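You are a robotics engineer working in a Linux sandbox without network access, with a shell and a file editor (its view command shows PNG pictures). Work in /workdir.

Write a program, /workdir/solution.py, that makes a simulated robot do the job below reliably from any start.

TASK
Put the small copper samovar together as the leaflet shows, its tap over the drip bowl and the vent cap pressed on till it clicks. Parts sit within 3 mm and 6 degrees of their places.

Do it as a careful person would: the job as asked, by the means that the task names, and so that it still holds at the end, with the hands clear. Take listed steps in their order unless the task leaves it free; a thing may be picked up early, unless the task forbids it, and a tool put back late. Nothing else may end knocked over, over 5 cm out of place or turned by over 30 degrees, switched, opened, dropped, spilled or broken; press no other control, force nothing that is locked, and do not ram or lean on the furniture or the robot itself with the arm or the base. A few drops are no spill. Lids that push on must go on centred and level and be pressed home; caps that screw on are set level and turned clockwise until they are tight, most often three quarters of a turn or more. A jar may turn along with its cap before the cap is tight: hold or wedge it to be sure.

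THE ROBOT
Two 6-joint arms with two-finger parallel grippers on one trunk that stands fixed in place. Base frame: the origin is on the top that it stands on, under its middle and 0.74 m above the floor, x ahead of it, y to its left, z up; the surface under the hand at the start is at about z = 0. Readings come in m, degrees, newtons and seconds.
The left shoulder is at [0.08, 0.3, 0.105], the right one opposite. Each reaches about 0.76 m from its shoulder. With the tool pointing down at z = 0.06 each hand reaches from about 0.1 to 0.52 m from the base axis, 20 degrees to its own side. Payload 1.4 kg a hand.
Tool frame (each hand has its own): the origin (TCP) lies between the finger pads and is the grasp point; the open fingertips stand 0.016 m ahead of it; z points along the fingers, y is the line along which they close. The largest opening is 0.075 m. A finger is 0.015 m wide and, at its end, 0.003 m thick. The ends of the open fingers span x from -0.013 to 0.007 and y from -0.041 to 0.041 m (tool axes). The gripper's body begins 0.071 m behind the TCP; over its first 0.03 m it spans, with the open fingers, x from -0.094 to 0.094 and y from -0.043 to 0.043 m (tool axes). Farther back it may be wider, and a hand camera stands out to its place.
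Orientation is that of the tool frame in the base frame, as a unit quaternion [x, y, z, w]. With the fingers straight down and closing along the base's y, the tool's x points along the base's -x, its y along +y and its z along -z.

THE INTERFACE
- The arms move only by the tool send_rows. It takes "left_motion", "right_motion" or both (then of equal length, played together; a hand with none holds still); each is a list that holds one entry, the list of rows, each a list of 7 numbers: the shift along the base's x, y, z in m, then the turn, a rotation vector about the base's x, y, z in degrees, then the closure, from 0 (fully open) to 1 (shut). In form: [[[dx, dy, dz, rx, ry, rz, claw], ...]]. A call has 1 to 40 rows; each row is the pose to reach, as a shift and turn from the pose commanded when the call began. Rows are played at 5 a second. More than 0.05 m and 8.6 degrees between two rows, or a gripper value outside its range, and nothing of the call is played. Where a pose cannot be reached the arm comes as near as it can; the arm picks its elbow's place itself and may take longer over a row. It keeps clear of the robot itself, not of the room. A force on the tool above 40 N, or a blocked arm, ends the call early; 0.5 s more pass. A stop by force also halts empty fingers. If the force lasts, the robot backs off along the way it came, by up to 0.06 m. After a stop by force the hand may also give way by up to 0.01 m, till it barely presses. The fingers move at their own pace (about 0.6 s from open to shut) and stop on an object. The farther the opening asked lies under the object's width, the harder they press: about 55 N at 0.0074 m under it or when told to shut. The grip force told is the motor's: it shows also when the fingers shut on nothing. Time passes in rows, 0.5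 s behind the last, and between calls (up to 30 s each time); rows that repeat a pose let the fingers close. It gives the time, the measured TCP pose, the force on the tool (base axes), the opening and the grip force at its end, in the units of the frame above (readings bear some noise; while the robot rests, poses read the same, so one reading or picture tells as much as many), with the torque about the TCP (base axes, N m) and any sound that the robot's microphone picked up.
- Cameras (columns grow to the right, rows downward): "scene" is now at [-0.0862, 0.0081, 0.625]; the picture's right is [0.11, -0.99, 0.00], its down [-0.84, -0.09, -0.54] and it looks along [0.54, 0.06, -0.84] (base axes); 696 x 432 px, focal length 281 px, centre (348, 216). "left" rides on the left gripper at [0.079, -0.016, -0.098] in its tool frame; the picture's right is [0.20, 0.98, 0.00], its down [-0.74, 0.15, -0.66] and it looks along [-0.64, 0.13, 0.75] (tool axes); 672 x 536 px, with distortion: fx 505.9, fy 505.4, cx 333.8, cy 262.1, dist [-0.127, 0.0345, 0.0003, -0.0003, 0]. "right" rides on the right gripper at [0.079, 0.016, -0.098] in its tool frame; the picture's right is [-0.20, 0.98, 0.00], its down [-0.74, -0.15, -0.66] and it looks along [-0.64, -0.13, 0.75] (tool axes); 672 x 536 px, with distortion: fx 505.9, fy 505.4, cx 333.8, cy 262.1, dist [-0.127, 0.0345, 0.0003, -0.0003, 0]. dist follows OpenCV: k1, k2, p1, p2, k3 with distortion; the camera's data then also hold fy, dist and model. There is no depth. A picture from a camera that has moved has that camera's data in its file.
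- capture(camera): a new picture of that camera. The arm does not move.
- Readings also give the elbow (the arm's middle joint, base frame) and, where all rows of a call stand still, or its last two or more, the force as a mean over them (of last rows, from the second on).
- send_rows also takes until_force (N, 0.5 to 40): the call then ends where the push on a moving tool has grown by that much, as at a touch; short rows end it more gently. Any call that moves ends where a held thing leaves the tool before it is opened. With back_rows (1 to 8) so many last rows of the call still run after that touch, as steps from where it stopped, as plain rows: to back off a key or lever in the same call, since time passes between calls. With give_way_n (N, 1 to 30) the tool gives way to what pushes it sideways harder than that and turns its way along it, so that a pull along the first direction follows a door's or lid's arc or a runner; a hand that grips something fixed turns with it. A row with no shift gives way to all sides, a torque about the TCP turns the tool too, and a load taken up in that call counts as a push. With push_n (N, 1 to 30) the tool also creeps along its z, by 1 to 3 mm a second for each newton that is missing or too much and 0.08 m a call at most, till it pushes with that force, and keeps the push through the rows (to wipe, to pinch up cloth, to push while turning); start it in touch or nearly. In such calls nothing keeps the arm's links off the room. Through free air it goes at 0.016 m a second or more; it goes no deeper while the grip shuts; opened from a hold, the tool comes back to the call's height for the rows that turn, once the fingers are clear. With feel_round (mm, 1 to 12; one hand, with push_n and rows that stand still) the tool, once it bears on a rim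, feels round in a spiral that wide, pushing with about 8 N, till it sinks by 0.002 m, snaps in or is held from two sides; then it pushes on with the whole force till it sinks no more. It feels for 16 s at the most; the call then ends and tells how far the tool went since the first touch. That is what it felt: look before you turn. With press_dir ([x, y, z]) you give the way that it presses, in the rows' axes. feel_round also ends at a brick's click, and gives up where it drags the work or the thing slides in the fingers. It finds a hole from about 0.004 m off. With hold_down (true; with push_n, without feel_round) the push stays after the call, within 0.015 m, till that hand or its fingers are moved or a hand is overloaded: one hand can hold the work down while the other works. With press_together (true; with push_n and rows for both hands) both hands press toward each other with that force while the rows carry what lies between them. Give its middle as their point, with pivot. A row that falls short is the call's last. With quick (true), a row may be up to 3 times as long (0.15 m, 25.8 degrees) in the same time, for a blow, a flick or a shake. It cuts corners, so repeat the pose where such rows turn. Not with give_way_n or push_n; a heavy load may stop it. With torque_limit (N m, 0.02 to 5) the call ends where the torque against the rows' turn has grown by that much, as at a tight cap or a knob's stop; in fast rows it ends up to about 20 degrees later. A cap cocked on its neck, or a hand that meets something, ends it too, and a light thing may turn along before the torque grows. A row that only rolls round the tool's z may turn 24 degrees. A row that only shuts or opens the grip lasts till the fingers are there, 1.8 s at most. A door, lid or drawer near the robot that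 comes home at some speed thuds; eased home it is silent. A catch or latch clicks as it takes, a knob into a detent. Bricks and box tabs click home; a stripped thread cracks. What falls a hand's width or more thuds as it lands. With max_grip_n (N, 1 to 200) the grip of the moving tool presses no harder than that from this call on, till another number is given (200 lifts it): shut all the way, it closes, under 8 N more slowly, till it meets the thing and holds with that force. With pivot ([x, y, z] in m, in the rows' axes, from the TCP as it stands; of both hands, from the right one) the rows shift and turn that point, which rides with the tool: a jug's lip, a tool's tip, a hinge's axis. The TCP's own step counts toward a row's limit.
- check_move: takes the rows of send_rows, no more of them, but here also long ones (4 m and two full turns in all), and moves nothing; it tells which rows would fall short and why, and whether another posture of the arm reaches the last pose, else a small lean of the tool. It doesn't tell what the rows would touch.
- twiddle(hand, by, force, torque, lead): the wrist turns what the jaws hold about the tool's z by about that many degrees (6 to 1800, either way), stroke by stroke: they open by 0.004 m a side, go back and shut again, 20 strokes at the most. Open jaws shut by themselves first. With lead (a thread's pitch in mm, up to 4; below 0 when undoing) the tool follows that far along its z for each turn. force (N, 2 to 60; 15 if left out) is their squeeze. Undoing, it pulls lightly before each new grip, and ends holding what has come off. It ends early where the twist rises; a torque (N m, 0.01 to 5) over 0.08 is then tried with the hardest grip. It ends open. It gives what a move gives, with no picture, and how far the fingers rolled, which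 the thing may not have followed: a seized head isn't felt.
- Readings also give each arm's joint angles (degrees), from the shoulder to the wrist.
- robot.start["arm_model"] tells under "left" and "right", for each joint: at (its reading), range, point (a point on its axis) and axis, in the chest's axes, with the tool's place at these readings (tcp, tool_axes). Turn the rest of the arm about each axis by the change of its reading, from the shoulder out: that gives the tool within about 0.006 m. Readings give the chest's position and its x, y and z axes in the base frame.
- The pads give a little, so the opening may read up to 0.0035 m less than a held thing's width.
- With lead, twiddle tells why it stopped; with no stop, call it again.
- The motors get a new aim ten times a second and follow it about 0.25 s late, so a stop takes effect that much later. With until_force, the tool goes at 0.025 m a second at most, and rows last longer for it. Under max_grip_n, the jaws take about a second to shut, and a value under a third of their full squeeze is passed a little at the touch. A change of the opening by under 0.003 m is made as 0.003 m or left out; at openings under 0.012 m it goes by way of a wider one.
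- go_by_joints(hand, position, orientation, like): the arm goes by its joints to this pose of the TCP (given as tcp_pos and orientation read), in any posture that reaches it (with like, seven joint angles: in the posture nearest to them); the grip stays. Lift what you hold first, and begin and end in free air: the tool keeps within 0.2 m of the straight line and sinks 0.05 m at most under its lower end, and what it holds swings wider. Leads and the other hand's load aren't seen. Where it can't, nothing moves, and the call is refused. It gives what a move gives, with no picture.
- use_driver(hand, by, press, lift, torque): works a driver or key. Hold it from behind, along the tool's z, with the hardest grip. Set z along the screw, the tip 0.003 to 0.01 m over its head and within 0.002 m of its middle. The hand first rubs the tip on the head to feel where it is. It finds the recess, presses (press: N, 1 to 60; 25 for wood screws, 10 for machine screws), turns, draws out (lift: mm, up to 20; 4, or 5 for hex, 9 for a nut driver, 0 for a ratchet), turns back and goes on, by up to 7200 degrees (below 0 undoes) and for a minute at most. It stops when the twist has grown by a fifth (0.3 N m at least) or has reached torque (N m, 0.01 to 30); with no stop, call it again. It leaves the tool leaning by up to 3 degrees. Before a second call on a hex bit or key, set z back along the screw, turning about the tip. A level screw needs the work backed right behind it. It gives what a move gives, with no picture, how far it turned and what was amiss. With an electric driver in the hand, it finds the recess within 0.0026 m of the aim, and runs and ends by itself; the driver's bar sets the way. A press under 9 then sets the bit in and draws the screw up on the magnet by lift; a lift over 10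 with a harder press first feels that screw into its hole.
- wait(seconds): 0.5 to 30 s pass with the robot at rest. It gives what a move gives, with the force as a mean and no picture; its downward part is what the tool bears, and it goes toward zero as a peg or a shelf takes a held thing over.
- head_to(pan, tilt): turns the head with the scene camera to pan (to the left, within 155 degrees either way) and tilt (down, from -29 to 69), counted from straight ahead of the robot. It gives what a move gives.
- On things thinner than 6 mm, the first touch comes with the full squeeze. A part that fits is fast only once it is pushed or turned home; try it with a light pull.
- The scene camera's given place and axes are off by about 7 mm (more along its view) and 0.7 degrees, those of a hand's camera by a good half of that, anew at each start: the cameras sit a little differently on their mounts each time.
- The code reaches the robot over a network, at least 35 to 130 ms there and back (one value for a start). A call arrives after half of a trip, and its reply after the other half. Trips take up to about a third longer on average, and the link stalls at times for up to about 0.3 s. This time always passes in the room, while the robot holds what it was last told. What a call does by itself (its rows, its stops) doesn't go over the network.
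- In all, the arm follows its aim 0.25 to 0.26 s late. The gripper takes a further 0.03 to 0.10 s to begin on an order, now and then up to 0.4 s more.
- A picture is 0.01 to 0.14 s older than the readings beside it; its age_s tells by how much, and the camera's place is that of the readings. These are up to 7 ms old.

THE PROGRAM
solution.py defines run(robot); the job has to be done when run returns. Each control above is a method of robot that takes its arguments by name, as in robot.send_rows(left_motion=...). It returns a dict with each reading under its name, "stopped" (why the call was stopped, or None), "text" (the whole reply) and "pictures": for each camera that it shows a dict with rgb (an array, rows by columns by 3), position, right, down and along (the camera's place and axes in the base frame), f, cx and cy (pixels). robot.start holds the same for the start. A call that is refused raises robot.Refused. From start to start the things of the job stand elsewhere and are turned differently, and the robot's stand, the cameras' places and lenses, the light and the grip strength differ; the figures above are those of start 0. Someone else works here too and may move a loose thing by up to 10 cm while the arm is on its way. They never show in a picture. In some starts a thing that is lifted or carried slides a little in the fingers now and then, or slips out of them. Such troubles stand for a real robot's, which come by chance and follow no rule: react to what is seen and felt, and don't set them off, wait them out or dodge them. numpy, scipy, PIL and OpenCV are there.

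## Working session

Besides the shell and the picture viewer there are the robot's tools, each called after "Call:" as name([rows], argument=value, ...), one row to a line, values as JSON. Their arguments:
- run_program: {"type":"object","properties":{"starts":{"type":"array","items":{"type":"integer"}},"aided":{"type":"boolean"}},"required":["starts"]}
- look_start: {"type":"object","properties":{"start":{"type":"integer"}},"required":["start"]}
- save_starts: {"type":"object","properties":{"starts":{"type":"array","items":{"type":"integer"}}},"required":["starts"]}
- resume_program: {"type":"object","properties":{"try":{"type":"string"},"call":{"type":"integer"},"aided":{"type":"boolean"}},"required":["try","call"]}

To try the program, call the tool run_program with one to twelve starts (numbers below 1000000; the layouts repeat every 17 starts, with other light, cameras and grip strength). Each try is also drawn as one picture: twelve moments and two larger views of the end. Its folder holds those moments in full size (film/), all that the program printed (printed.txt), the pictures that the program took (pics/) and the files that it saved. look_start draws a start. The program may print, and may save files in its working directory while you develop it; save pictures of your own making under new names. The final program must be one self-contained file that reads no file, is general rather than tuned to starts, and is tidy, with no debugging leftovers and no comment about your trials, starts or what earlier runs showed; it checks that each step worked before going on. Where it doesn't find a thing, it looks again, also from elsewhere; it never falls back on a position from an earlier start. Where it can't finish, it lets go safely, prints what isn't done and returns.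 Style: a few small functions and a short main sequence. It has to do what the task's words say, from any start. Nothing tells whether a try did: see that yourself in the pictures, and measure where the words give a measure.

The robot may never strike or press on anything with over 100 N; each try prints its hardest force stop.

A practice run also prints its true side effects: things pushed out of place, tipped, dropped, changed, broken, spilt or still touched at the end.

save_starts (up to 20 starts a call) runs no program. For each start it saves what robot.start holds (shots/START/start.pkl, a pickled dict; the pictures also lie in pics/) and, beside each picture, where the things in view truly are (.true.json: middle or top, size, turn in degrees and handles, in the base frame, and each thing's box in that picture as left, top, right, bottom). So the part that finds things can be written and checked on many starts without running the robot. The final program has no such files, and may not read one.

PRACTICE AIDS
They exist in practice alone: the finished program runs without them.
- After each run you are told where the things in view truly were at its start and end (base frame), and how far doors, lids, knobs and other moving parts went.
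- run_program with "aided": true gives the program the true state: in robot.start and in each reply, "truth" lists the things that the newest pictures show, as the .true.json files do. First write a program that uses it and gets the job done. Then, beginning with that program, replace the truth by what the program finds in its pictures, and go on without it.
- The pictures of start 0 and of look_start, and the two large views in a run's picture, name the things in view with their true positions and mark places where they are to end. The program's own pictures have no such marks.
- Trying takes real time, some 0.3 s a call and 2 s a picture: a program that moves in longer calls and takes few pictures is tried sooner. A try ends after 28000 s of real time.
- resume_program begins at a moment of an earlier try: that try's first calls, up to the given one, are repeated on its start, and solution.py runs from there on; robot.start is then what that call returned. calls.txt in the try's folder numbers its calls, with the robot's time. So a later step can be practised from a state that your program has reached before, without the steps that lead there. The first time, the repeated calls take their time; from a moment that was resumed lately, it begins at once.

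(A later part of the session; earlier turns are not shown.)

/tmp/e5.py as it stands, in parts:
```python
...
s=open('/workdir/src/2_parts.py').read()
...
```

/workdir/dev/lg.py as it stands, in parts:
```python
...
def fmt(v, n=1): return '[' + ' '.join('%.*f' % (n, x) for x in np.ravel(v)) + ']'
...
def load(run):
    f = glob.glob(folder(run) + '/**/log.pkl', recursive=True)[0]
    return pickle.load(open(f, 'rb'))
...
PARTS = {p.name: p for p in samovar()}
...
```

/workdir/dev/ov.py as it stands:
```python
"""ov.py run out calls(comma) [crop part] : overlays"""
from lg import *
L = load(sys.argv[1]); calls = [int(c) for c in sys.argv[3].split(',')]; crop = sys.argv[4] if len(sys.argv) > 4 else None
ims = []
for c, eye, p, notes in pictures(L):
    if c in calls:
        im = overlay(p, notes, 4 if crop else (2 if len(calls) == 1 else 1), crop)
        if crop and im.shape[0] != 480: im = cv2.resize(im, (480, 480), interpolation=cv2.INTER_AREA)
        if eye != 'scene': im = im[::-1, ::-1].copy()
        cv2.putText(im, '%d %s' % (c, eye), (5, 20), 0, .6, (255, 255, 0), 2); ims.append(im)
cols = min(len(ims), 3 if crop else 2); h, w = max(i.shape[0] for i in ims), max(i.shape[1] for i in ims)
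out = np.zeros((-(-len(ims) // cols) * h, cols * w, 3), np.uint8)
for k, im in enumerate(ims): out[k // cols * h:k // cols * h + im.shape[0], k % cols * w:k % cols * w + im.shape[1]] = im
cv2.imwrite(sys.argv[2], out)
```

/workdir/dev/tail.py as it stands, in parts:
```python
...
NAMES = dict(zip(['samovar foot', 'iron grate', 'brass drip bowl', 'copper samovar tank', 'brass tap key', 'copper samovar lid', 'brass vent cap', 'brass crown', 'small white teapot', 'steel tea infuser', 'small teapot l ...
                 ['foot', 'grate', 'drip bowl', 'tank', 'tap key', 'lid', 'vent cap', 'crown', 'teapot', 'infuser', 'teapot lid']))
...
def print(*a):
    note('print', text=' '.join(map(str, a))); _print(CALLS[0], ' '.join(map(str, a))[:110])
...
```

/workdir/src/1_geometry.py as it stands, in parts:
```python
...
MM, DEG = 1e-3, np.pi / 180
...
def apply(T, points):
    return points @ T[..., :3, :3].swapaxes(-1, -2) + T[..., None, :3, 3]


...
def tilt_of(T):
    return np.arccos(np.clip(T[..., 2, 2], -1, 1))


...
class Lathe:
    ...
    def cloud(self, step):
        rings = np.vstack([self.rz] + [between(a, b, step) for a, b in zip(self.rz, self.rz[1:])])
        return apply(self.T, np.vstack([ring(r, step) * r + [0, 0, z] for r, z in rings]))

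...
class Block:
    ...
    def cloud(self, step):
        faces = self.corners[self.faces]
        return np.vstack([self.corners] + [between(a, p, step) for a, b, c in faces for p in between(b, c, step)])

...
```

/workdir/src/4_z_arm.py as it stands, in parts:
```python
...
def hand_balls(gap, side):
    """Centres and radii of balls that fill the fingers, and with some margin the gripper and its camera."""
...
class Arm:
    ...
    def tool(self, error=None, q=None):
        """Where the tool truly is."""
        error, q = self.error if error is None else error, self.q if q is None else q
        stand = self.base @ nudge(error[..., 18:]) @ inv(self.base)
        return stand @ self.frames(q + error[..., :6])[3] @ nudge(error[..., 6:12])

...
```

Call:
run_program(starts=[33,32,28,26,25,31], aided=true)

```text
start 33: the program ran to its end; ended at 441 s after 229 calls; force stops 0; side effects: none; picture: runs/019_start33/film.png
truly, at the start (base frame, m): iron grate middle [0.164, 0.068, 0.012], turned 0.0 degrees; copper samovar tank middle [0.429, 0.3, 0.07], turned -90.0 degrees; brass tap key middle [0.501, 0.104, 0.028], turned 68.0 degrees; copper samovar lid middle [0.46, -0.03, 0.02], turned -90.0 degrees; brass crown middle [0.526, -0.235, 0.018], turned 88.0 degrees; small white teapot middle [0.154, -0.046, 0.028], turned -106.0 degrees; steel tea infuser middle [0.3, 0.219, 0.026], turned -169.0 degrees; small teapot lid middle [0.339, -0.266, 0.013], turned 136.0 degrees; brass vent cap middle [0.571, -0.073, 0.008], turned 84.0 degrees; samovar foot middle [0.36, 0.11, 0.028], turned -90.0 degrees; green tray middle [0.38, 0.11, 0.01], turned -90.0 degrees; samovar leaflet middle [0.698, 0.115, 0.193], turned -91.0 degrees
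truly, at the end (base frame, m): brass drip bowl middle [0.291, 0.11, 0.024], turned 104.0 degrees; copper samovar tank middle [0.374, 0.111, 0.104], turned -91.0 degrees; brass tap key middle [0.316, 0.112, 0.094], turned 90.0 degrees; copper samovar lid middle [0.401, 0.11, 0.138], turned -91.0 degrees; brass crown middle [0.526, -0.235, 0.018], turned 88.0 degrees; small white teapot middle [0.154, -0.046, 0.028], turned -106.0 degrees; steel tea infuser middle [0.3, 0.219, 0.026], turned -169.0 degrees; small teapot lid middle [0.339, -0.266, 0.013], turned 136.0 degrees; brass vent cap middle [0.571, -0.073, 0.008], turned 84.0 degrees
226 Trying again: no grip reaches the vent cap.
226 Trying again: no grip reaches the vent cap.
226 Trying again: no grip reaches the vent cap.
226 Trying again: no grip reaches the vent cap.
226 Trying again: no grip reaches the vent cap.
226 Trying again: no grip reaches the vent cap.
226 Trying again: no grip reaches the vent cap.
226 Trying again: no grip reaches the vent cap.
226 Trying again: no grip reaches the vent cap.
226 Trying again: no grip reaches the vent cap.
226 Stopped: the vent cap could not be put in its place.
229 calls 229 cpu 199 clock 440.8

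start 32: the program ran to its end; ended at 878 s after 482 calls; force stops 0; side effects: none; picture: runs/019_start32/film.png
truly, at the start (base frame, m): iron grate middle [0.161, 0.168, 0.012], turned -102.0 degrees; brass drip bowl middle [0.334, 0.339, 0.019], turned -10.0 degrees; copper samovar tank middle [0.475, 0.362, 0.07], turned 95.0 degrees; brass tap key middle [0.151, 0.246, 0.022], turned 142.0 degrees; copper samovar lid middle [0.387, -0.035, 0.02], turned 88.0 degrees; brass crown middle [0.337, -0.285, 0.018], turned 146.0 degrees; small white teapot middle [0.16, 0.002, 0.028], turned 107.0 degrees; steel tea infuser middle [0.476, 0.234, 0.026], turned -178.0 degrees; small teapot lid middle [0.437, -0.265, 0.013], turned -166.0 degrees; brass vent cap middle [0.365, -0.181, 0.015], turned 41.0 degrees; samovar foot middle [0.36, 0.11, 0.028], turned -90.0 degrees; green tray middle [0.38, 0.11, 0.01], turned -90.0 degrees; samovar leaflet middle [0.692, 0.101, 0.193], turned -91.0 degrees
truly, at the end (base frame, m): brass drip bowl middle [0.292, 0.109, 0.024], turned -54.0 degrees; copper samovar tank middle [0.374, 0.11, 0.104], turned -90.0 degrees; brass tap key middle [0.317, 0.11, 0.094], turned 88.0 degrees; copper samovar lid middle [0.4, 0.11, 0.138], turned -90.0 degrees; brass crown middle [0.401, 0.11, 0.166], turned -169.0 degrees; small white teapot middle [0.401, 0.11, 0.204], turned -89.0 degrees; steel tea infuser middle [0.403, 0.109, 0.222], turned -177.0 degrees; small teapot lid middle [0.403, 0.109, 0.248], turned -107.0 degrees
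482 calls 482 cpu 224 clock 877.7

start 28: the program ran to its end; ended at 666 s after 370 calls; force stops 0; side effects: none; picture: runs/019_start28/film.png
truly, at the start (base frame, m): iron grate middle [0.3, 0.11, 0.018], turned -94.0 degrees; brass drip bowl middle [0.285, 0.187, 0.019], turned 138.0 degrees; copper samovar tank middle [0.455, 0.19, 0.07], turned -88.0 degrees; brass tap key middle [0.555, -0.137, 0.022], turned 19.0 degrees; copper samovar lid middle [0.46, -0.13, 0.02], turned -90.0 degrees; brass crown middle [0.353, -0.365, 0.018], turned -66.0 degrees; small white teapot middle [0.345, -0.205, 0.034], turned -90.0 degrees; steel tea infuser middle [0.151, 0.157, 0.02], turned 138.0 degrees; small teapot lid middle [0.117, -0.069, 0.013], turned -176.0 degrees; brass vent cap middle [0.494, 0.002, 0.015], turned -140.0 degrees; samovar foot middle [0.36, 0.01, 0.028], turned -90.0 degrees; green tray middle [0.38, 0.01, 0.01], turned -90.0 degrees; samovar leaflet middle [0.692, -0.006, 0.193], turned -92.0 degrees
truly, at the end (base frame, m): brass drip bowl middle [0.293, 0.011, 0.024], turned 108.0 degrees; copper samovar tank middle [0.375, 0.01, 0.104], turned -89.0 degrees; brass tap key middle [0.317, 0.009, 0.094], turned 90.0 degrees; copper samovar lid middle [0.402, 0.01, 0.138], turned -91.0 degrees; brass crown middle [0.401, 0.011, 0.166], turned -6.0 degrees; small white teapot middle [0.401, 0.01, 0.204], turned -90.0 degrees; steel tea infuser middle [0.402, 0.01, 0.222], turned 108.0 degrees; small teapot lid middle [0.402, 0.009, 0.248], turned -131.0 degrees
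370 calls 370 cpu 140 clock 665.5

start 26: the program ran to its end; ended at 594 s after 364 calls; force stops 0; side effects: none; picture: runs/019_start26/film.png
truly, at the start (base frame, m): iron grate middle [0.292, 0.153, 0.018], turned -77.0 degrees; brass drip bowl middle [0.229, 0.356, 0.013], turned 31.0 degrees; copper samovar tank middle [0.462, 0.27, 0.07], turned -63.0 degrees; brass tap key middle [0.517, -0.023, 0.028], turned -168.0 degrees; copper samovar lid middle [0.46, -0.13, 0.02], turned -90.0 degrees; brass crown middle [0.325, -0.371, 0.018], turned -21.0 degrees; small white teapot middle [0.345, -0.205, 0.034], turned -90.0 degrees; steel tea infuser middle [0.168, 0.099, 0.02], turned 39.0 degrees; small teapot lid middle [0.144, -0.191, 0.013], turned 22.0 degrees; brass vent cap middle [0.502, -0.228, 0.015], turned -92.0 degrees; samovar foot middle [0.36, 0.01, 0.028], turned -90.0 degrees; green tray middle [0.38, 0.01, 0.01], turned -90.0 degrees; samovar leaflet middle [0.696, -0.002, 0.193], turned -93.0 degrees
truly, at the end (base frame, m): brass drip bowl middle [0.292, 0.011, 0.024], turned -59.0 degrees; copper samovar tank middle [0.374, 0.01, 0.104], turned -91.0 degrees; brass tap key middle [0.316, 0.01, 0.094], turned -88.0 degrees; copper samovar lid middle [0.401, 0.009, 0.138], turned -90.0 degrees; brass crown middle [0.4, 0.009, 0.166], turned 39.0 degrees; small white teapot middle [0.401, 0.009, 0.204], turned -91.0 degrees; steel tea infuser middle [0.402, 0.009, 0.222], turned 10.0 degrees; small teapot lid middle [0.402, 0.009, 0.248], turned 67.0 degrees
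364 calls 364 cpu 121 clock 593.9

start 25: the program ran to its end; ended at 617 s after 364 calls; force stops 0; side effects: none; picture: runs/019_start25/film.png
truly, at the start (base frame, m): iron grate middle [0.143, -0.022, 0.012], turned 117.0 degrees; brass drip bowl middle [0.28, 0.365, 0.013], turned 57.0 degrees; copper samovar tank middle [0.459, 0.202, 0.07], turned -7.0 degrees; brass tap key middle [0.045, -0.078, 0.022], turned 0.0 degrees; copper samovar lid middle [0.46, -0.13, 0.02], turned -90.0 degrees; brass crown middle [0.45, -0.247, 0.024], turned 149.0 degrees; small white teapot middle [0.345, -0.205, 0.034], turned -90.0 degrees; steel tea infuser middle [0.297, 0.183, 0.026], turned -90.0 degrees; small teapot lid middle [0.562, -0.184, 0.016], turned -180.0 degrees; brass vent cap middle [0.194, -0.22, 0.009], turned -15.0 degrees; samovar foot middle [0.36, 0.01, 0.028], turned -90.0 degrees; green tray middle [0.38, 0.01, 0.01], turned -90.0 degrees; samovar leaflet middle [0.698, -0.015, 0.193], turned -90.0 degrees
truly, at the end (base frame, m): brass drip bowl middle [0.292, 0.01, 0.024], turned -19.0 degrees; copper samovar tank middle [0.373, 0.01, 0.104], turned -90.0 degrees; brass tap key middle [0.316, 0.009, 0.094], turned 91.0 degrees; copper samovar lid middle [0.401, 0.011, 0.138], turned -90.0 degrees; brass crown middle [0.401, 0.01, 0.166], turned 179.0 degrees; small white teapot middle [0.402, 0.009, 0.204], turned -91.0 degrees; steel tea infuser middle [0.403, 0.01, 0.222], turned -121.0 degrees; small teapot lid middle [0.403, 0.01, 0.248], turned -135.0 degrees
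364 calls 364 cpu 97 clock 616.8

start 31: the program ran to its end; ended at 493 s after 296 calls; force stops 0; side effects: none; picture: runs/019_start31/film.png
truly, at the start (base frame, m): iron grate middle [0.148, 0.013, 0.012], turned 93.0 degrees; brass drip bowl middle [0.267, 0.358, 0.019], turned -149.0 degrees; copper samovar tank middle [0.431, 0.417, 0.07], turned 168.0 degrees; brass tap key middle [0.202, -0.002, 0.022], turned -98.0 degrees; copper samovar lid middle [0.46, -0.03, 0.02], turned -90.0 degrees; brass crown middle [0.47, -0.15, 0.024], turned -90.0 degrees; small white teapot middle [0.345, -0.105, 0.034], turned -90.0 degrees; steel tea infuser middle [0.185, 0.146, 0.02], turned 26.0 degrees; small teapot lid middle [0.45, -0.271, 0.013], turned -152.0 degrees; brass vent cap middle [0.374, 0.2, 0.015], turned 173.0 degrees; samovar foot middle [0.36, 0.11, 0.028], turned -90.0 degrees; green tray middle [0.38, 0.11, 0.01], turned -90.0 degrees; samovar leaflet middle [0.699, 0.114, 0.193], turned -88.0 degrees
truly, at the end (base frame, m): brass drip bowl middle [0.295, 0.11, 0.024], turned 149.0 degrees; copper samovar tank middle [0.377, 0.109, 0.104], turned -94.0 degrees; brass tap key middle [0.32, 0.113, 0.094], turned -94.0 degrees; copper samovar lid middle [0.403, 0.107, 0.138], turned -96.0 degrees; brass crown middle [0.47, -0.15, 0.024], turned -90.0 degrees; small white teapot middle [0.345, -0.105, 0.034], turned -90.0 degrees; steel tea infuser middle [0.185, 0.146, 0.02], turned 26.0 degrees; small teapot lid middle [0.45, -0.271, 0.013], turned -152.0 degrees; brass vent cap middle [0.446, 0.103, 0.145], turned -155.0 degrees
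257 Trying again: the vent cap is not where it was.
261 Trying again: the vent cap is not where it was.
265 Trying again: the vent cap is not where it was.
269 Trying again: the vent cap is not where it was.
274 Trying again: the vent cap is not where it was.
279 Trying again: the vent cap is not where it was.
284 Trying again: the vent cap is not where it was.
289 Trying again: the vent cap is not where it was.
293 Trying again: the vent cap is not where it was.
293 Stopped: the vent cap could not be put in its place.
296 calls 296 cpu 121 clock 492.9
```

```bash
cd /workdir/dev && python3 rep.py 019 | cut -c1-330; python3 lg.py 019_start31 all 205 258 | grep -vE "see . (foot|grate|drip|tank|tap key|crown|teapot|infuser)" | cut -c1-170 | tail -62
```

```text
019_start25 L8 calls 364 regrips {} 247:snap(vent cap) | OFF infuser[3 0 0] y0 t0 teapot lid[3 0 0] y0 t0
019_start26 L9 calls 364 regrips {'tap key': 2} 251:snap(vent cap) 
     347:[teapot lid moved 3 during teapot lid]
019_start28 L11 calls 370 regrips {'vent cap': 2} 250:snap(vent cap) 
019_start31 L14 calls 296 regrips {'tank': 2} | OFF drip bowl[0 3 0] y0 t0 tank[0 2 0] y-3 t0 tap key[0 6 0] y-3 t0 lid[0 -0 0] y-5 t0 vent cap[0 -4 3] y0 t0 crown[67 -257 -142] y0 t0 teapot[-58 -212 -170] y1 t0 infuser[-218 39 -202] y0 t0 teapot lid[47 -378 -235] y0 t0
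     219:[vent cap moved 3 during vent cap] 257:vent cap is not where it was. 261:vent cap is not where it was. 265:vent cap is not where it was. 269:vent cap is not where it was. 274:vent cap is not where it was. 279:vent cap is not where it was. 284:vent cap is not where it was. 289:vent cap is not where it was. 293:vent cap i
019_start32 L15 calls 482 regrips {'tank': 2, 'tap key': 2, 'lid': 2, 'vent cap': 2, 'teapot': 2, 'teapot lid': 2} 322:snap(vent cap) | OFF infuser[3 -1 0] y0 t0 teapot lid[3 -1 0] y0 t0
     84:[drip bowl moved 93 during drip bowl]
019_start33 L16 calls 229 regrips {'tap key': 2} | OFF vent cap[128 -183 -134] y0 t90 crown[126 -345 -148] y0 t0 teapot[-246 -156 -176] y-16 t0 infuser[-100 109 -196] y0 t0 teapot lid[-61 -376 -235] y0 t0
     226:Trying again: no grip reaches the vent cap. 226:Trying again: no grip reaches the vent cap. 226:Trying again: no grip reaches the vent cap. 226:Trying again: no grip reaches the vent cap. 226:Trying again: no grip reaches the vent cap. 226:Trying again: no grip reaches the vent cap. 226:Trying again: no grip reaches the
218  play l tool [364.9 204.5 24.2] lag [-4.9 0.2 -1.2] [0.1 0.9 -0.8] F [-8.0 4.1 4.0] open 27.7 
219  play l tool [366.9 204.5 24.3] lag [-2.9 0.2 -1.0] [0.2 0.5 -0.5] F [-2.6 2.2 1.5] open 14.3 
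219 >take left
220  play l tool [371.9 204.4 79.1] lag [2.0 0.1 -0.6] [0.3 -0.6 -0.4] F [0.1 1.1 -3.4] open 14.3 load [375.8 200.7 60.1] tilt 1.1
221  see l lid  ok 0.56 inn [0.2 -1.6 -0.2] [-0 -0 -0]  e-t [-7.9 1.2 -0.7] tilt 0/0 yaw -1/-7
221  see l vent cap HELD ok 0.70/0.70 inn [-0.2 -0.2 0.5] [1 1 -0]  e-t [-6.0 1.8 -0.7] tilt 1/1
221 >put vent cap
222  play l tool [433.8 105.3 180.4] lag [1.0 -2.1 1.2] [-0.6 -0.4 -0.6] F [-3.2 4.1 -3.0] open 14.3 load [439.6 104.9 162.2] tilt 0.7
222 >line_up vent cap
223  see l lid  ok 0.40/0.67 inn [1.4 -3.2 -0.5] [0 0 -6] MOVED e-t [-6.3 -2.0 -0.7] tilt 0/0 yaw -7/-7
223  see l vent cap HELD ok 0.65/0.65 inn [-0.2 0.4 0.1] [1 0 0]  e-t [-7.4 -1.3 -0.3] tilt 1/1
224  play l tool [430.3 102.3 170.6] lag [-2.3 -0.0 -0.8] [0.1 0.6 -0.1] F [0.6 -0.4 0.4] open 14.3 load [435.7 102.3 152.2] tilt 1.1
225  see l lid  ok 0.67/0.68 inn [0.3 0.2 -0.1] [0 -0 0]  e-t [-6.7 -1.4 -0.7] tilt 0/0 yaw -7/-7
225  see l vent cap HELD ok 0.54/0.54 inn [0.4 -0.3 -0.1] [0 0 0]  e-t [-7.7 -1.4 -0.7] tilt 1/1
226  play l tool [433.6 101.3 166.2] lag [-1.8 0.6 -0.9] [0.2 0.9 0.2] F [1.1 -1.6 2.3] open 14.3 load [439.3 101.1 148.0] tilt 0.3
227  play l tool [433.7 100.0 162.6] lag [-1.5 0.0 -0.6] [0.2 0.9 0.1] F [2.3 -0.9 3.8] open 14.3 load [439.3 99.8 144.4] tilt 0.3
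228  play l tool [433.8 100.6 161.9] lag [-1.0 0.1 -1.0] [0.1 0.9 0.2] F [3.5 -3.5 2.9] open 14.3 load [439.5 100.4 143.7] tilt 0.3
229  play l tool [433.4 100.5 160.8] lag [-1.0 -0.1 -2.1] [0.3 0.9 0.1] F [3.4 -3.0 2.0] open 14.3 load [439.0 100.3 142.6] tilt 0.3
229 >lower vent cap
230  play l tool [432.8 101.0 156.2] lag [-1.5 0.4 -1.7] [0.3 0.9 0.1] F [4.5 -3.6 2.8] open 14.4 load [438.4 100.8 138.0] tilt 0.3
231  play l tool [433.9 100.7 155.0] lag [-0.8 0.3 -0.9] [0.3 0.8 0.1] F [3.3 -2.5 3.6] open 14.4 load [439.5 100.5 136.8] tilt 0.3
232  play l tool [433.7 100.5 154.5] lag [-0.6 0.3 0.7] [0.2 0.5 -0.0] F [2.9 -2.0 6.5] open 14.4 load [439.4 100.3 136.4] tilt 0.2
232 <lower 0.00026790987795297094
232 >press vent cap
233  play l tool [433.2 100.7 154.0] lag [-0.6 0.4 3.3] [0.4 -0.0 -0.3] F [1.7 -2.3 11.6] open 14.4 load [439.1 100.5 135.9] tilt 0.7
234  play l tool [434.2 101.4 153.6] lag [0.5 1.4 6.0] [0.2 -0.8 -0.5] F [-5.8 3.8 7.5] open 14.3 load [440.2 101.1 135.5] tilt 0.9
235  play l tool [434.0 100.5 152.6] lag [1.5 1.3 8.2] [0.5 -1.4 -0.7] F [-7.1 5.1 10.7] open 14.3 load [439.9 100.4 134.5] tilt 0.9
236  play l tool [434.4 101.0 152.3] lag [3.0 1.8 10.9] [0.9 -1.9 -0.7] F [-6.7 3.7 14.5] open 14.3 load [440.3 100.9 134.1] tilt 0.8
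237  play l tool [434.3 101.1 151.8] lag [4.6 2.3 13.4] [1.1 -2.5 -0.6] F [-3.4 1.6 20.5] open 14.3 load [440.2 101.0 133.6] tilt 0.7
238  play l tool [434.5 101.5 151.6] lag [6.4 3.3 16.4] [1.1 -3.3 -0.5] F [-5.5 0.4 21.5] open 14.3 load [440.5 101.2 133.5] tilt 1.0
239  play l tool [433.8 100.1 149.7] lag [7.6 2.7 17.7] [1.1 -4.1 -0.6] F [-4.1 2.1 23.3] open 14.3 load [439.8 99.8 131.6] tilt 0.9
240  play l tool [434.4 100.5 148.0] lag [9.8 2.5 19.0] [1.2 -4.6 -0.7] F [-3.7 1.9 22.2] open 14.3 load [440.3 100.3 129.8] tilt 0.7
241  play l tool [434.0 101.0 146.4] lag [11.9 2.8 20.6] [1.1 -5.1 -0.6] F [-2.9 1.4 24.8] open 14.3 load [439.9 100.7 128.3] tilt 0.6
242  play l tool [433.4 100.4 145.1] lag [13.5 2.5 22.4] [1.0 -5.6 -0.6] F [-6.0 2.7 24.6] open 14.3 load [439.3 100.1 127.0] tilt 0.6
243  play l tool [433.3 101.0 144.4] lag [15.0 2.8 24.8] [0.9 -6.0 -0.4] F [-5.3 1.7 28.8] open 14.3 load [439.1 100.8 126.2] tilt 0.5
244  play l tool [433.4 101.0 144.0] lag [16.6 3.2 27.5] [0.7 -6.6 -0.2] F [-7.5 4.4 27.7] open 14.3 load [439.3 100.7 125.9] tilt 0.7
245  play l tool [432.9 99.8 143.1] lag [17.7 2.2 29.8] [0.4 -7.2 -0.2] F [-5.2 3.0 35.5] open 14.3 load [438.8 99.5 125.0] tilt 0.7
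246  play l tool [435.6 101.3 154.1] lag [1.7 1.1 3.5] [-0.1 -0.8 0.5] F [-0.4 -0.5 4.5] open 14.3 load [441.7 101.0 136.0] tilt 1.5
246 <press False
246 >let_go left
247  play l tool [435.3 100.5 152.8] lag [1.5 0.3 2.2] [-0.2 -0.5 0.3] F [-5.1 3.8 -2.8] open 25.4 
248  play l tool [391.1 100.5 198.2] lag [0.9 -1.8 -1.7] [-0.2 0.2 -0.7] F [1.7 0.3 -2.9] open 25.4 
249  see l lid  ok 0.67 inn [1.0 0.2 0.3] [0 -0 0]  e-t [-8.5 -0.0 -0.7] tilt 0/0 yaw -7/-6
249  see l vent cap  FAIL 0.00/0.00 inn [-0.0 0.0 0.0] [-0 -0 -0]  e-t [-5.4 -0.5 0.0] tilt 1/0
249 >find vent cap
249 >inspect vent cap
250  play l tool [396.0 107.8 229.8] lag [1.0 0.2 0.0] [0.4 -0.6 -0.4] F [3.0 -2.9 3.4] open 25.4 
251  see l lid  ok 0.74 inn [2.5 0.8 -0.0] [0 -0 0]  e-t [-7.9 0.7 -0.7] tilt 0/0 yaw -7/-6
251  see l vent cap  ok 0.60/0.61 inn [-0.8 1.2 -3.1] [2 3 -0]  e-t [-6.2 0.6 -2.6] tilt 1/0
251 >pick vent cap
252  play l tool [424.5 123.1 217.7] lag [0.7 0.2 1.1] [-0.1 -0.7 0.7] F [-8.5 2.9 -6.4] open 28.3 
253  see l lid  ok 0.73 inn [1.8 1.3 0.0] [-0 0 0]  e-t [-7.4 1.2 -0.7] tilt 0/0 yaw -7/-6
253  see l vent cap  ok 0.56/0.58 inn [-1.5 0.8 1.7] [1 0 -0]  e-t [-7.7 0.4 -1.0] tilt 1/0
254  play l tool [402.0 115.3 208.4] lag [-1.8 0.9 -2.8] [0.4 0.8 -0.7] F [6.7 -4.1 4.3] open 28.3 
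255  see l lid  ok 0.70 inn [0.7 -0.6 0.6] [0 -0 0]  e-t [-7.7 1.1 -0.8] tilt 0/0 yaw -7/-6
255  see l vent cap  ok 0.58/0.58 inn [-0.6 0.8 1.0] [-0 -0 -0]  e-t [-8.0 0.4 -0.9] tilt 1/0
256  play l tool [418.1 108.8 181.8] lag [-4.1 1.2 0.4] [0.2 0.6 -0.8] F [-0.5 -0.1 2.8] open 28.3 
257  see l lid  ok 0.70 inn [0.8 0.4 -0.8] [-0 -0 0]  e-t [-7.2 0.2 -0.8] tilt 0/0 yaw -7/-6
257  see l vent cap  FAIL 0.00/0.39 inn [0.0 -0.0 -0.0] [-0 0 0]  e-t [-8.1 0.4 -0.8] tilt 1/0
257 print {'text': 'Trying again: the vent cap is not where it was.'}
258  play l tool [407.5 113.8 205.3] lag [1.8 -1.6 -2.1] [-0.1 -0.0 -0.2] F [0.7 -0.2 -3.0] open 28.3 
258 >pick vent cap
```

```bash
cd /workdir/dev && cat > pr.py <<'E'
from lg import *
for d in sorted(sum([glob.glob('/workdir/runs/%s*'%a) for a in sys.argv[1:]],[])):
    L=load(d); on=False; rows=[]; prev=None
    for e in L:
        if e[0]=='note' and e[2]=='>press': on=True; z0=prev['load'][2,3]; rows=[]; t=prev['tool']
        if e[0]=='note' and e[2]=='<press': on=False; print(d.split('/')[-1],e[1],prev['arm'][0],'pitch %.0f head %.0f'%(180-tilt_of(t)/DEG,np.arctan2(t[1,2],t[0,2])/DEG),e[3]['result'],' '.join(rows[:-1]))
        if e[0]=='note' and e[2]=='play':
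            prev=e[3]
            if on: rows.append('%.1f/%.0f'%((z0-prev['load'][2,3])/MM,prev['force'][2]))
E
python3 pr.py 013 018 019; python3 lg.py 019_start31 all 100 215 | grep -E ">|see . (foot|tank|lid) " | grep -v "FAIL 0.00" | cut -c1-150 | sed -e 's/inn \[[^]]*\] \[[^]]*\]//' | tail -75
```

```text
013_start104 212 r pitch 31 head 0 True 1.0/5 1.6/8 2.1/9 3.1/8 4.0/11 5.0/12
018_start20 253 r pitch 32 head 0 True 0.4/7 1.0/8 1.4/4 2.2/11 2.7/8 3.2/11 4.0/16 4.8/16 5.1/17 7.4/19 9.6/19
019_start25 248 l pitch 32 head 0 True 0.4/5 1.0/8 1.8/2 2.5/9 3.9/11 4.0/9 5.3/8
019_start26 252 r pitch 32 head 15 True 0.9/8 1.2/9 1.6/9 2.5/11 2.9/6 3.6/16 3.8/15 4.5/18 5.0/20 6.4/20
019_start28 251 l pitch 31 head -15 True 0.5/5 1.1/7 1.8/3 2.5/7 3.2/10 3.9/10 4.7/13 4.8/13 6.2/14
019_start31 246 l pitch 41 head -2 False 0.5/12 0.9/8 1.8/11 2.2/14 2.7/20 2.9/22 4.8/23 6.5/22 8.1/25 9.4/25 10.1/29 10.5/28 11.4/36
019_start32 323 l pitch 31 head 1 True 0.7/6 1.2/7 1.8/7 2.9/10 3.5/7 4.1/14 5.0/13
101  see l tank  ok 0.71/0.71   e-t [-3.3 -0.3 -0.0] tilt 0/0 yaw -103/-102
103  see l tank  ok 0.65/0.67   e-t [-3.2 -0.4 -0.0] tilt 0/0 yaw -103/-102
107 >take left
109  see l tank HELD ok 0.62/0.62   e-t [-2.2 -0.6 0.2] tilt 0/0 yaw -103/-102
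109 >put tank
110 >line_up tank
111  see l tank HELD ok 0.61/0.61   e-t [-3.5 -1.2 0.9] tilt 1/1 yaw -31/-30
113  see l tank HELD ok 0.60/0.60   e-t [-3.9 -0.1 1.7] tilt 1/1 yaw -30/-29
115 >lower tank
118 >let_go left
121  see l tank  ok 0.71/0.71   e-t [-4.0 -0.9 0.7] tilt 0/0 yaw -30/-29
121 >pick tank
123  see l tank  ok 0.73/0.74   e-t [-3.3 -0.2 -0.0] tilt 0/0 yaw -30/-29
125  see l tank  ok 0.71/0.71   e-t [-3.6 -0.4 -0.1] tilt 0/0 yaw -30/-29
128 >take left
130  see l tank HELD ok 0.67/0.67   e-t [-3.2 0.3 1.2] tilt 1/1 yaw -29/-28
130 >put tank
131 >line_up tank
132  see l tank HELD ok 0.67/0.67   e-t [-6.1 0.1 0.2] tilt 2/2 yaw -2/-1
134  see l tank HELD ok 0.67/0.67   e-t [-6.7 0.5 0.9] tilt 1/1 yaw -1/0
134 >inspect tank
137  see r foot  ok 0.76/0.74   e-t [-7.3 0.5 -0.1] tilt 0/0 yaw -1/0
137  see r tank HELD ok 0.53/0.57   e-t [-7.0 0.7 0.8] tilt 1/1 yaw -1/0
137  see r lid  ok 0.75   e-t [-9.1 -0.8 -0.7] tilt 0/0 yaw -1/0
141 >lower tank
146 >let_go left
148 >verify left
149  see l tank  ok 0.73/0.74   e-t [-7.1 -0.8 0.0] tilt 0/0 yaw -1/0
149 >inspect tank
151  see l tank  ok 0.67/0.68   e-t [-6.7 -0.4 -0.0] tilt 0/0 yaw -1/0
151  see l foot  ok 0.77   e-t [-7.1 0.3 -0.1] tilt 0/0 yaw -1/0
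151  see l lid  ok 0.79   e-t [-8.9 -0.7 -0.7] tilt 0/0 yaw -1/0
151 >pick tap key
156  see r foot  ok 0.67   e-t [-6.6 0.6 -0.1] tilt 0/0 yaw -1/0
156  see r tank  ok 0.63   e-t [-6.5 -0.3 0.1] tilt 0/0 yaw -1/0
158  see r foot  ok 0.62   e-t [-6.9 0.5 -0.1] tilt 0/0 yaw -1/0
158  see r tank  ok 0.42   e-t [-6.8 -0.3 0.1] tilt 0/0 yaw -1/0
161 >take right
163  see r foot  ok 0.67   e-t [-6.8 0.3 -0.1] tilt 0/0 yaw -1/0
163  see r tank  ok 0.56   e-t [-6.6 -0.6 0.1] tilt 0/0 yaw -0/0
163 >put tap key
164 >line_up tap key
165  see r tank  ok 0.67/0.68   e-t [-6.7 -0.3 0.0] tilt 0/0 yaw -0/0
167  see r tank  ok 0.67/0.68   e-t [-6.7 -0.1 0.0] tilt 0/0 yaw -0/0
170 >lower tap key
174 >let_go right
176 >verify right
177  see r tank  ok 0.61   e-t [-7.0 -0.2 0.1] tilt 0/0 yaw -1/-1
177 >pick lid
179  see r foot  ok 0.62   e-t [-5.9 0.6 -0.2] tilt 0/0 yaw -1/0
179  see r tank  ok 0.42   e-t [-6.7 -0.2 0.1] tilt 0/0 yaw -1/-1
179  see r lid  ok 0.75/0.75   e-t [-7.2 -1.1 -0.7] tilt 0/0 yaw -1/0
181  see r foot  ok 0.57   e-t [-5.9 -0.0 -0.2] tilt 0/0 yaw -1/0
181  see r tank  ok 0.43   e-t [-6.7 -0.7 0.0] tilt 0/0 yaw -1/-1
181  see r lid  ok 0.70/0.71   e-t [-7.1 -1.1 -0.7] tilt 0/0 yaw -1/0
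185 >take right
187  see r foot  ok 0.67   e-t [-5.7 -0.0 -0.1] tilt 0/0 yaw -1/0
187  see r tank  ok 0.49   e-t [-6.6 -0.8 0.0] tilt 0/0 yaw -1/-1
187  see r lid HELD ok 0.65/0.65   e-t [-6.4 -1.1 0.4] tilt 1/0 yaw -1/0
187 >put lid
188 >line_up lid
189  see r lid HELD ok 0.63/0.62   e-t [-5.7 -1.1 -0.1] tilt 1/1 yaw -1/0
189  see r tank  ok 0.75/0.76   e-t [-6.4 -0.8 0.0] tilt 0/0 yaw -1/-1
191  see r lid HELD ok 0.62/0.62   e-t [-6.0 -0.9 1.1] tilt 0/0 yaw -1/0
191  see r tank  ok 0.74/0.76   e-t [-6.3 -0.8 0.0] tilt 0/0 yaw -1/-1
193 >lower lid
205 >let_go right
207 >verify right
208  see r lid  ok 0.68/0.68   e-t [-6.0 -1.4 -0.6] tilt 0/0 yaw -1/-1
208 >pick vent cap
212  see l foot  ok 0.64   e-t [-5.7 -0.4 -0.1] tilt 0/0 yaw -1/0
212  see l tank  ok 0.46   e-t [-6.4 -0.8 0.0] tilt 0/0 yaw -1/-1
212  see l lid  ok 0.52   e-t [-5.9 -1.1 -0.6] tilt 0/0 yaw -1/-1
214  see l foot  ok 0.57   e-t [-5.8 -0.0 -0.1] tilt 0/0 yaw -1/0
214  see l tank  ok 0.45   e-t [-6.5 -0.6 -0.1] tilt 0/0 yaw -1/-1
```

```bash
cd /workdir/dev && python3 - <<'E'
from lg import *
L=load('019_start31')
for e in L:
    if e[0]=='call' and 205<=e[1]<=251 and e[4].get('truth') and e[4]['pictures']:
        print(e[1],e[2],*['%s%s y%d t%d'%(NAMES[t['name']],fmt(np.array(t['centre'])/MM,0),t['yaw'],t['tilt']) for t in e[4]['truth'] if NAMES.get(t['name']) in ('foot','tank','lid','vent cap','drip bowl','tap key')])
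E
python3 lg.py 019_start31 play 208 222 | cut -c1-140; python3 ov.py 019_start31 /tmp/m.png 212,214,221,223
```

```text
208 capture drip bowl[291 111 24] y150 t0 tank[374 110 104] y-91 t0 tap key[316 110 94] y-89 t0 lid[401 110 138] y-91 t0 vent cap[374 200 15] y173 t0 foot[360 110 28] y-90 t0
212 capture drip bowl[291 111 24] y150 t0 tank[374 110 104] y-91 t0 tap key[316 110 94] y-89 t0 lid[401 110 138] y-91 t0 vent cap[374 200 15] y173 t0 foot[360 110 28] y-90 t0
214 capture drip bowl[291 111 24] y150 t0 tank[374 110 104] y-91 t0 tap key[316 110 94] y-89 t0 lid[401 110 138] y-91 t0 vent cap[374 200 15] y173 t0 foot[360 110 28] y-90 t0
221 capture drip bowl[294 111 24] y149 t0 tank[377 109 104] y-94 t0 tap key[319 113 94] y-94 t0 lid[403 107 138] y-97 t0 vent cap[381 200 70] y172 t1 foot[362 108 28] y-91 t0
223 capture drip bowl[294 111 24] y149 t0 tank[377 109 104] y-94 t0 tap key[319 113 94] y-94 t0 lid[403 107 138] y-97 t0 vent cap[448 106 172] y-144 t1 foot[362 108 28] y-91 t0
225 capture drip bowl[294 111 24] y149 t0 tank[377 109 104] y-94 t0 tap key[319 113 94] y-94 t0 lid[403 107 138] y-97 t0 vent cap[443 104 162] y-144 t1 foot[362 108 28] y-91 t0
249 capture drip bowl[294 110 24] y149 t0 tank[377 108 104] y-94 t0 tap key[320 113 94] y-94 t0 lid[405 106 138] y-96 t0 vent cap[447 102 145] y-155 t0 foot[363 108 28] y-91 t0
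251 capture drip bowl[294 110 24] y149 t0 tank[377 108 104] y-94 t0 tap key[320 113 94] y-94 t0 lid[405 106 138] y-96 t0 vent cap[447 102 145] y-155 t0 foot[363 108 28] y-91 t0
208 >pick vent cap
210  play r tool [111.6 -644.8 236.1] lag [0.6 -1.6 -0.3] [-0.2 -0.1 0.5] F [1.0 -4.4 1.1] open 61.7 
211  play l tool [332.9 236.7 72.2] lag [-1.9 2.0 -1.7] [0.1 1.0 0.8] F [4.7 0.7 2.0] open 27.7 
213  play l tool [351.3 215.5 46.6] lag [-2.2 -0.3 -0.5] [0.1 0.4 -0.8] F [-1.2 1.2 2.2] open 27.7 
215  play l tool [360.5 209.0 30.2] lag [-2.3 0.2 -0.3] [0.1 0.2 -0.7] F [-1.9 0.7 2.2] open 27.7 
216  play l tool [361.7 205.8 23.0] lag [-4.8 1.1 -1.4] [0.2 0.9 -0.7] F [-5.4 6.9 5.3] open 27.6 
217  play l tool [363.4 204.4 23.8] lag [-5.6 0.6 -1.5] [0.2 0.9 -0.8] F [-7.7 6.9 2.7] open 27.6 
218  play l tool [364.9 204.5 24.2] lag [-4.9 0.2 -1.2] [0.1 0.9 -0.8] F [-8.0 4.1 4.0] open 27.7 
219  play l tool [366.9 204.5 24.3] lag [-2.9 0.2 -1.0] [0.2 0.5 -0.5] F [-2.6 2.2 1.5] open 14.3 
219 >take left
220  play l tool [371.9 204.4 79.1] lag [2.0 0.1 -0.6] [0.3 -0.6 -0.4] F [0.1 1.1 -3.4] open 14.3 load [375.8 200.7 60.1] tilt 1.1
221 >put vent cap
222  play l tool [433.8 105.3 180.4] lag [1.0 -2.1 1.2] [-0.6 -0.4 -0.6] F [-3.2 4.1 -3.0] open 14.3 load [439.6 104.9 162.2] tilt 0.7
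222 >line_up vent cap
```

View /tmp/m.png

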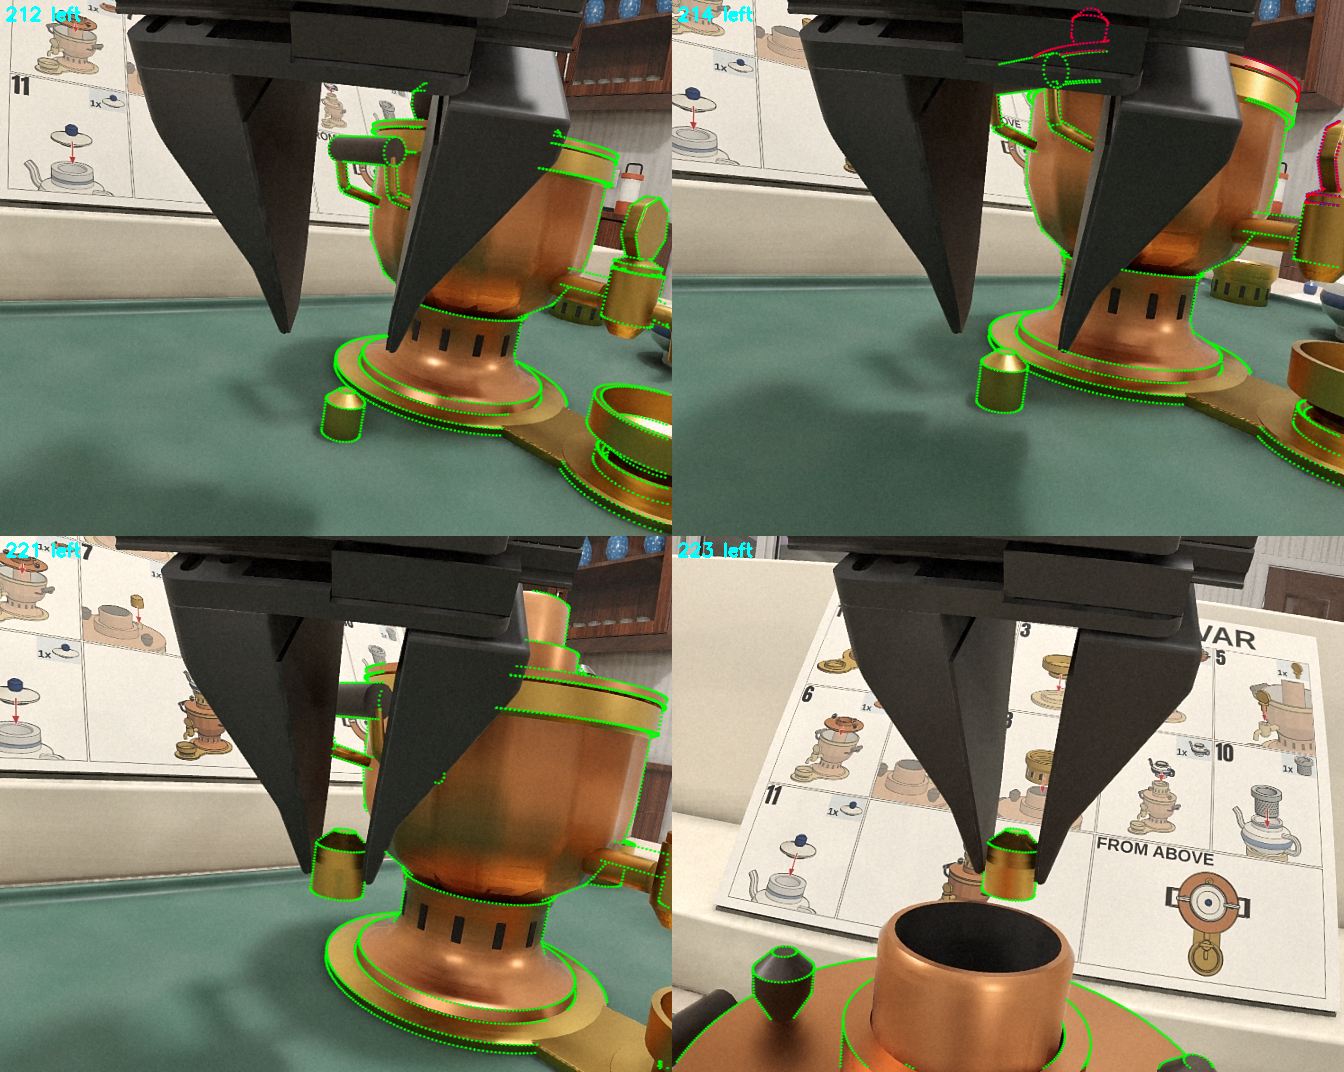

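```bash
cd /workdir/dev && cat > near.py <<'E'
"""near.py run calls: nearest scene points to the hand, in tool frame"""
from lg import *
L=load(sys.argv[1]); calls=[int(c) for c in sys.argv[2].split(',')]; poses={}
for e in L:
    if e[0]!='note': continue
    if 'poses' in e[3]: poses=e[3]['poses']
    if e[2]=='play' and e[1] in calls:
        n=e[3]; c,r=hand_balls(n['opening'],-1 if n['arm']=='left' else 1); out=[]
        for name,T in poses.items():
            P=apply(inv(n['tool'])@T,PARTS[name].cloud); d=norm(P[:,None]-c,axis=-1)-r; i,j=np.unravel_index(d.argmin(),d.shape)
            if d.min()<.02: out.append('%s %.1f at tool %s (part %s)'%(name,d.min()/MM,fmt(P[i]/MM,0),fmt(PARTS[name].cloud[i]/MM,0)))
        print(e[1],'pitch %.0f'%(180-tilt_of(n['tool'])/DEG),*out)
E
python3 near.py 019_start31 215,216,218,219,220
```

```text
215 pitch 40 tank 10.7 at tool [-77 -0 -54] (part [-19 83 81]) lid 13.3 at tool [-93 -44 -56] (part [-42 43 8]) vent cap 6.7 at tool [-3 -8 17] (part [-5 -6 14])
216 pitch 39 tank 2.5 at tool [-78 0 -63] (part [-19 83 81]) lid 7.0 at tool [-95 -43 -64] (part [-42 43 8]) vent cap 5.2 at tool [-2 9 14] (part [6 5 8])
218 pitch 39 tank 1.5 at tool [-75 -1 -64] (part [-19 83 81]) lid 4.6 at tool [-92 -42 -65] (part [-40 45 8]) vent cap 6.3 at tool [2 -8 13] (part [-5 -6 8])
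219 pitch 40 tank 1.0 at tool [-74 -2 -64] (part [-19 83 81]) lid 3.4 at tool [-91 -43 -66] (part [-40 45 8]) vent cap -1.0 at tool [-3 -9 9] (part [-3 -7 14])
220 pitch 40 tank 4.4 at tool [-36 -8 -19] (part [-19 79 77]) lid 17.4 at tool [-57 -26 -22] (part [-23 55 8])
```

```bash
cd /workdir/dev && cat > pl.py <<'E'
"""pl.py runs: where the load was at the end of lowering, and where it was seen afterwards, relative to home (belief)"""
from lg import *
R={}
for d in sorted(sum([glob.glob('/workdir/runs/%s*'%a) for a in sys.argv[1:]],[])):
    L=load(d); cur=None; st={}
    for e in L:
        if e[0]!='note': continue
        n=e[3]
        if e[2]=='>put': cur=n['part']; st={}
        if e[2]=='play': tool=n['tool']
        if e[2] in('<line_up','<lower','<verify') and cur:
            P=n['poses']; p=PARTS[cur]; st[e[2]]=(P[cur][:3,3]-apply(P[p.parent.name],p.seat)[0])/MM
            if e[2]=='<lower': st['h']=np.arctan2(tool[1,2],tool[0,2])/DEG; st['p']=180-tilt_of(tool)/DEG; st['n']=e[1]-st['c']
            if e[2]=='<line_up': st['c']=e[1]
            if e[2]=='<verify': R.setdefault(cur,[]).append(np.r_[st['<line_up'][:2],st['<lower'],st['<verify'],st['p'],st['h'],st['n']])
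for n,a in R.items():
    a=np.array(a); m,s=a.mean(0),a.std(0)
    print('%-10s n%d lined %s lowered %s sd%s seen %s sd%s max%s pitch %.0f head %.0f±%.0f calls %.0f'%(n,len(a),fmt(m[:2]),fmt(m[2:5]),fmt(s[2:5]),fmt(m[5:8]),fmt(s[5:7]),fmt(abs(a[:,5:8]).max(0)),m[8],m[9],s[9],m[10]))
E
python3 pl.py 013 018 019; python3 lg.py 019_start25 all 325 345 | grep -vE "see . (foot|grate|drip|tank|tap key|lid|vent|crown|teapot lid)" | cut -c1-150
```

```text
grate      n8 lined [-0.0 -0.0] lowered [0.0 -0.0 -0.5] sd[0.2 0.4 0.4] seen [-0.2 -0.0 -0.1] sd[0.5 0.5] max[1.2 0.7 0.1] pitch 21 head -21±31 calls 6
drip bowl  n8 lined [-0.0 0.1] lowered [-0.3 0.3 0.2] sd[0.4 0.4 0.1] seen [0.2 -0.2 0.2] sd[0.3 0.6] max[0.6 1.1 0.3] pitch 18 head -34±27 calls 3
tank       n8 lined [0.0 0.1] lowered [0.1 -0.0 0.0] sd[0.3 0.5 0.1] seen [-0.2 -0.0 -0.2] sd[0.2 0.3] max[0.5 0.5 0.3] pitch 33 head -25±28 calls 4
tap key    n8 lined [-0.1 0.0] lowered [-0.1 0.4 -0.7] sd[0.2 0.5 0.5] seen [-0.0 0.2 0.0] sd[0.2 0.6] max[0.3 1.2 0.3] pitch 27 head 23±87 calls 4
lid        n8 lined [0.1 -0.1] lowered [0.4 0.4 0.4] sd[0.5 0.4 0.5] seen [0.3 0.1 0.1] sd[0.7 0.4] max[1.3 0.8 0.3] pitch 35 head 31±43 calls 11
vent cap   n6 lined [-0.2 0.0] lowered [0.2 -0.1 2.4] sd[0.6 0.6 0.4] seen [0.5 -0.0 0.2] sd[0.2 0.3] max[0.7 0.4 0.3] pitch 31 head 0±9 calls 2
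crown      n6 lined [-0.1 -0.1] lowered [0.3 0.3 -0.0] sd[0.6 0.4 0.3] seen [-0.1 -0.0 -0.1] sd[0.4 0.4] max[0.6 0.5 0.2] pitch 35 head 41±11 calls 6
teapot     n6 lined [-0.0 0.1] lowered [0.4 0.1 0.2] sd[0.4 0.6 0.1] seen [0.1 -0.1 0.1] sd[0.3 0.5] max[0.6 0.6 0.2] pitch 41 head 10±29 calls 4
infuser    n6 lined [0.2 -0.1] lowered [0.4 0.2 0.0] sd[0.6 0.7 0.1] seen [0.4 0.1 0.1] sd[0.2 0.3] max[0.6 0.6 0.2] pitch 44 head 12±37 calls 8
teapot lid n6 lined [-0.1 -0.0] lowered [0.3 0.0 0.2] sd[0.6 0.6 0.1] seen [0.2 -0.1 -0.1] sd[0.3 0.2] max[0.5 0.4 0.3] pitch 42 head -18±35 calls 2
325  play l tool [390.0 14.6 279.9] lag [-0.2 1.1 -5.5] [0.6 1.0 0.5] F [5.8 -5.0 6.5] open 43.6 load [394.6 9.6 235.2] tilt 0.4
326  play l tool [391.2 14.8 280.6] lag [-0.1 1.3 -4.4] [0.5 0.8 0.5] F [-1.8 0.8 -4.4] open 43.6 load [396.0 9.7 235.9] tilt 0.2
326 >lower infuser
327  play l tool [390.7 14.8 277.0] lag [-0.4 1.3 -3.0] [0.6 0.9 0.6] F [6.4 -4.7 5.9] open 43.6 load [395.3 9.8 232.4] tilt 0.3
328  play l tool [390.8 14.0 274.1] lag [-0.5 0.6 -0.8] [0.4 0.6 0.4] F [4.9 -3.6 6.6] open 43.6 load [395.7 8.8 229.6] tilt 0.3
329  play l tool [390.7 14.3 267.8] lag [-0.7 0.4 -2.2] [0.4 0.6 0.4] F [6.0 -4.1 5.1] open 43.6 load [395.6 9.2 223.2] tilt 0.2
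330  play l tool [390.8 15.4 263.3] lag [-0.6 1.2 -1.7] [0.4 0.6 0.4] F [4.7 -5.0 6.0] open 43.6 load [395.8 10.3 218.7] tilt 0.2
331  play l tool [390.3 14.8 256.0] lag [-1.0 1.0 -4.1] [0.7 0.8 0.4] F [5.4 -5.0 5.0] open 43.6 load [395.1 10.0 211.3] tilt 0.2
332  play l tool [391.2 15.5 251.3] lag [-0.5 1.8 -3.7] [0.7 0.8 0.5] F [5.9 -4.1 5.2] open 43.6 load [396.0 10.6 206.6] tilt 0.2
333  play l tool [390.3 13.7 246.7] lag [-1.3 0.6 -3.5] [0.6 0.7 0.3] F [5.6 -4.1 5.1] open 43.6 load [395.1 8.7 202.0] tilt 0.1
333 <lower 0.0001878468047734616
333 >let_go left
334  play l tool [390.3 13.3 246.9] lag [-1.3 0.2 -3.2] [0.5 0.7 0.2] F [-0.7 1.8 -3.8] open 56.5 
335  play l tool [364.4 41.3 298.4] lag [1.9 -2.1 -1.0] [-0.3 -0.3 0.4] F [3.5 -4.3 4.8] open 56.5 
335 >verify left
336  see l infuser  ok 0.71/0.70 inn [0.8 0.9 -0.5] [0 0 -0]  e-t [-4.6 1.2 -1.1] tilt 0/0
336 >pick teapot lid
338  play l tool [121.7 643.2 236.3] lag [-0.5 2.1 1.5] [0.6 0.1 -0.3] F [0.3 -3.2 -3.6] open 56.5 
340  play r tool [514.8 -182.5 87.2] lag [-2.2 1.6 2.1] [0.1 0.2 0.5] F [-5.1 -1.8 -0.3] open 27.0 
342  play r tool [535.7 -185.3 54.2] lag [-3.9 0.5 1.7] [0.2 0.7 -0.2] F [-8.3 -1.8 -0.7] open 27.0 
344  play r tool [549.1 -185.4 36.8] lag [-3.3 -0.6 0.5] [0.1 0.5 -0.4] F [-8.1 -0.9 -0.1] open 27.0 
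345  play r tool [553.7 -184.0 31.0] lag [-2.6 -0.3 0.1] [0.1 0.4 -0.3] F [-6.5 -1.3 0.6] open 27.0 
```

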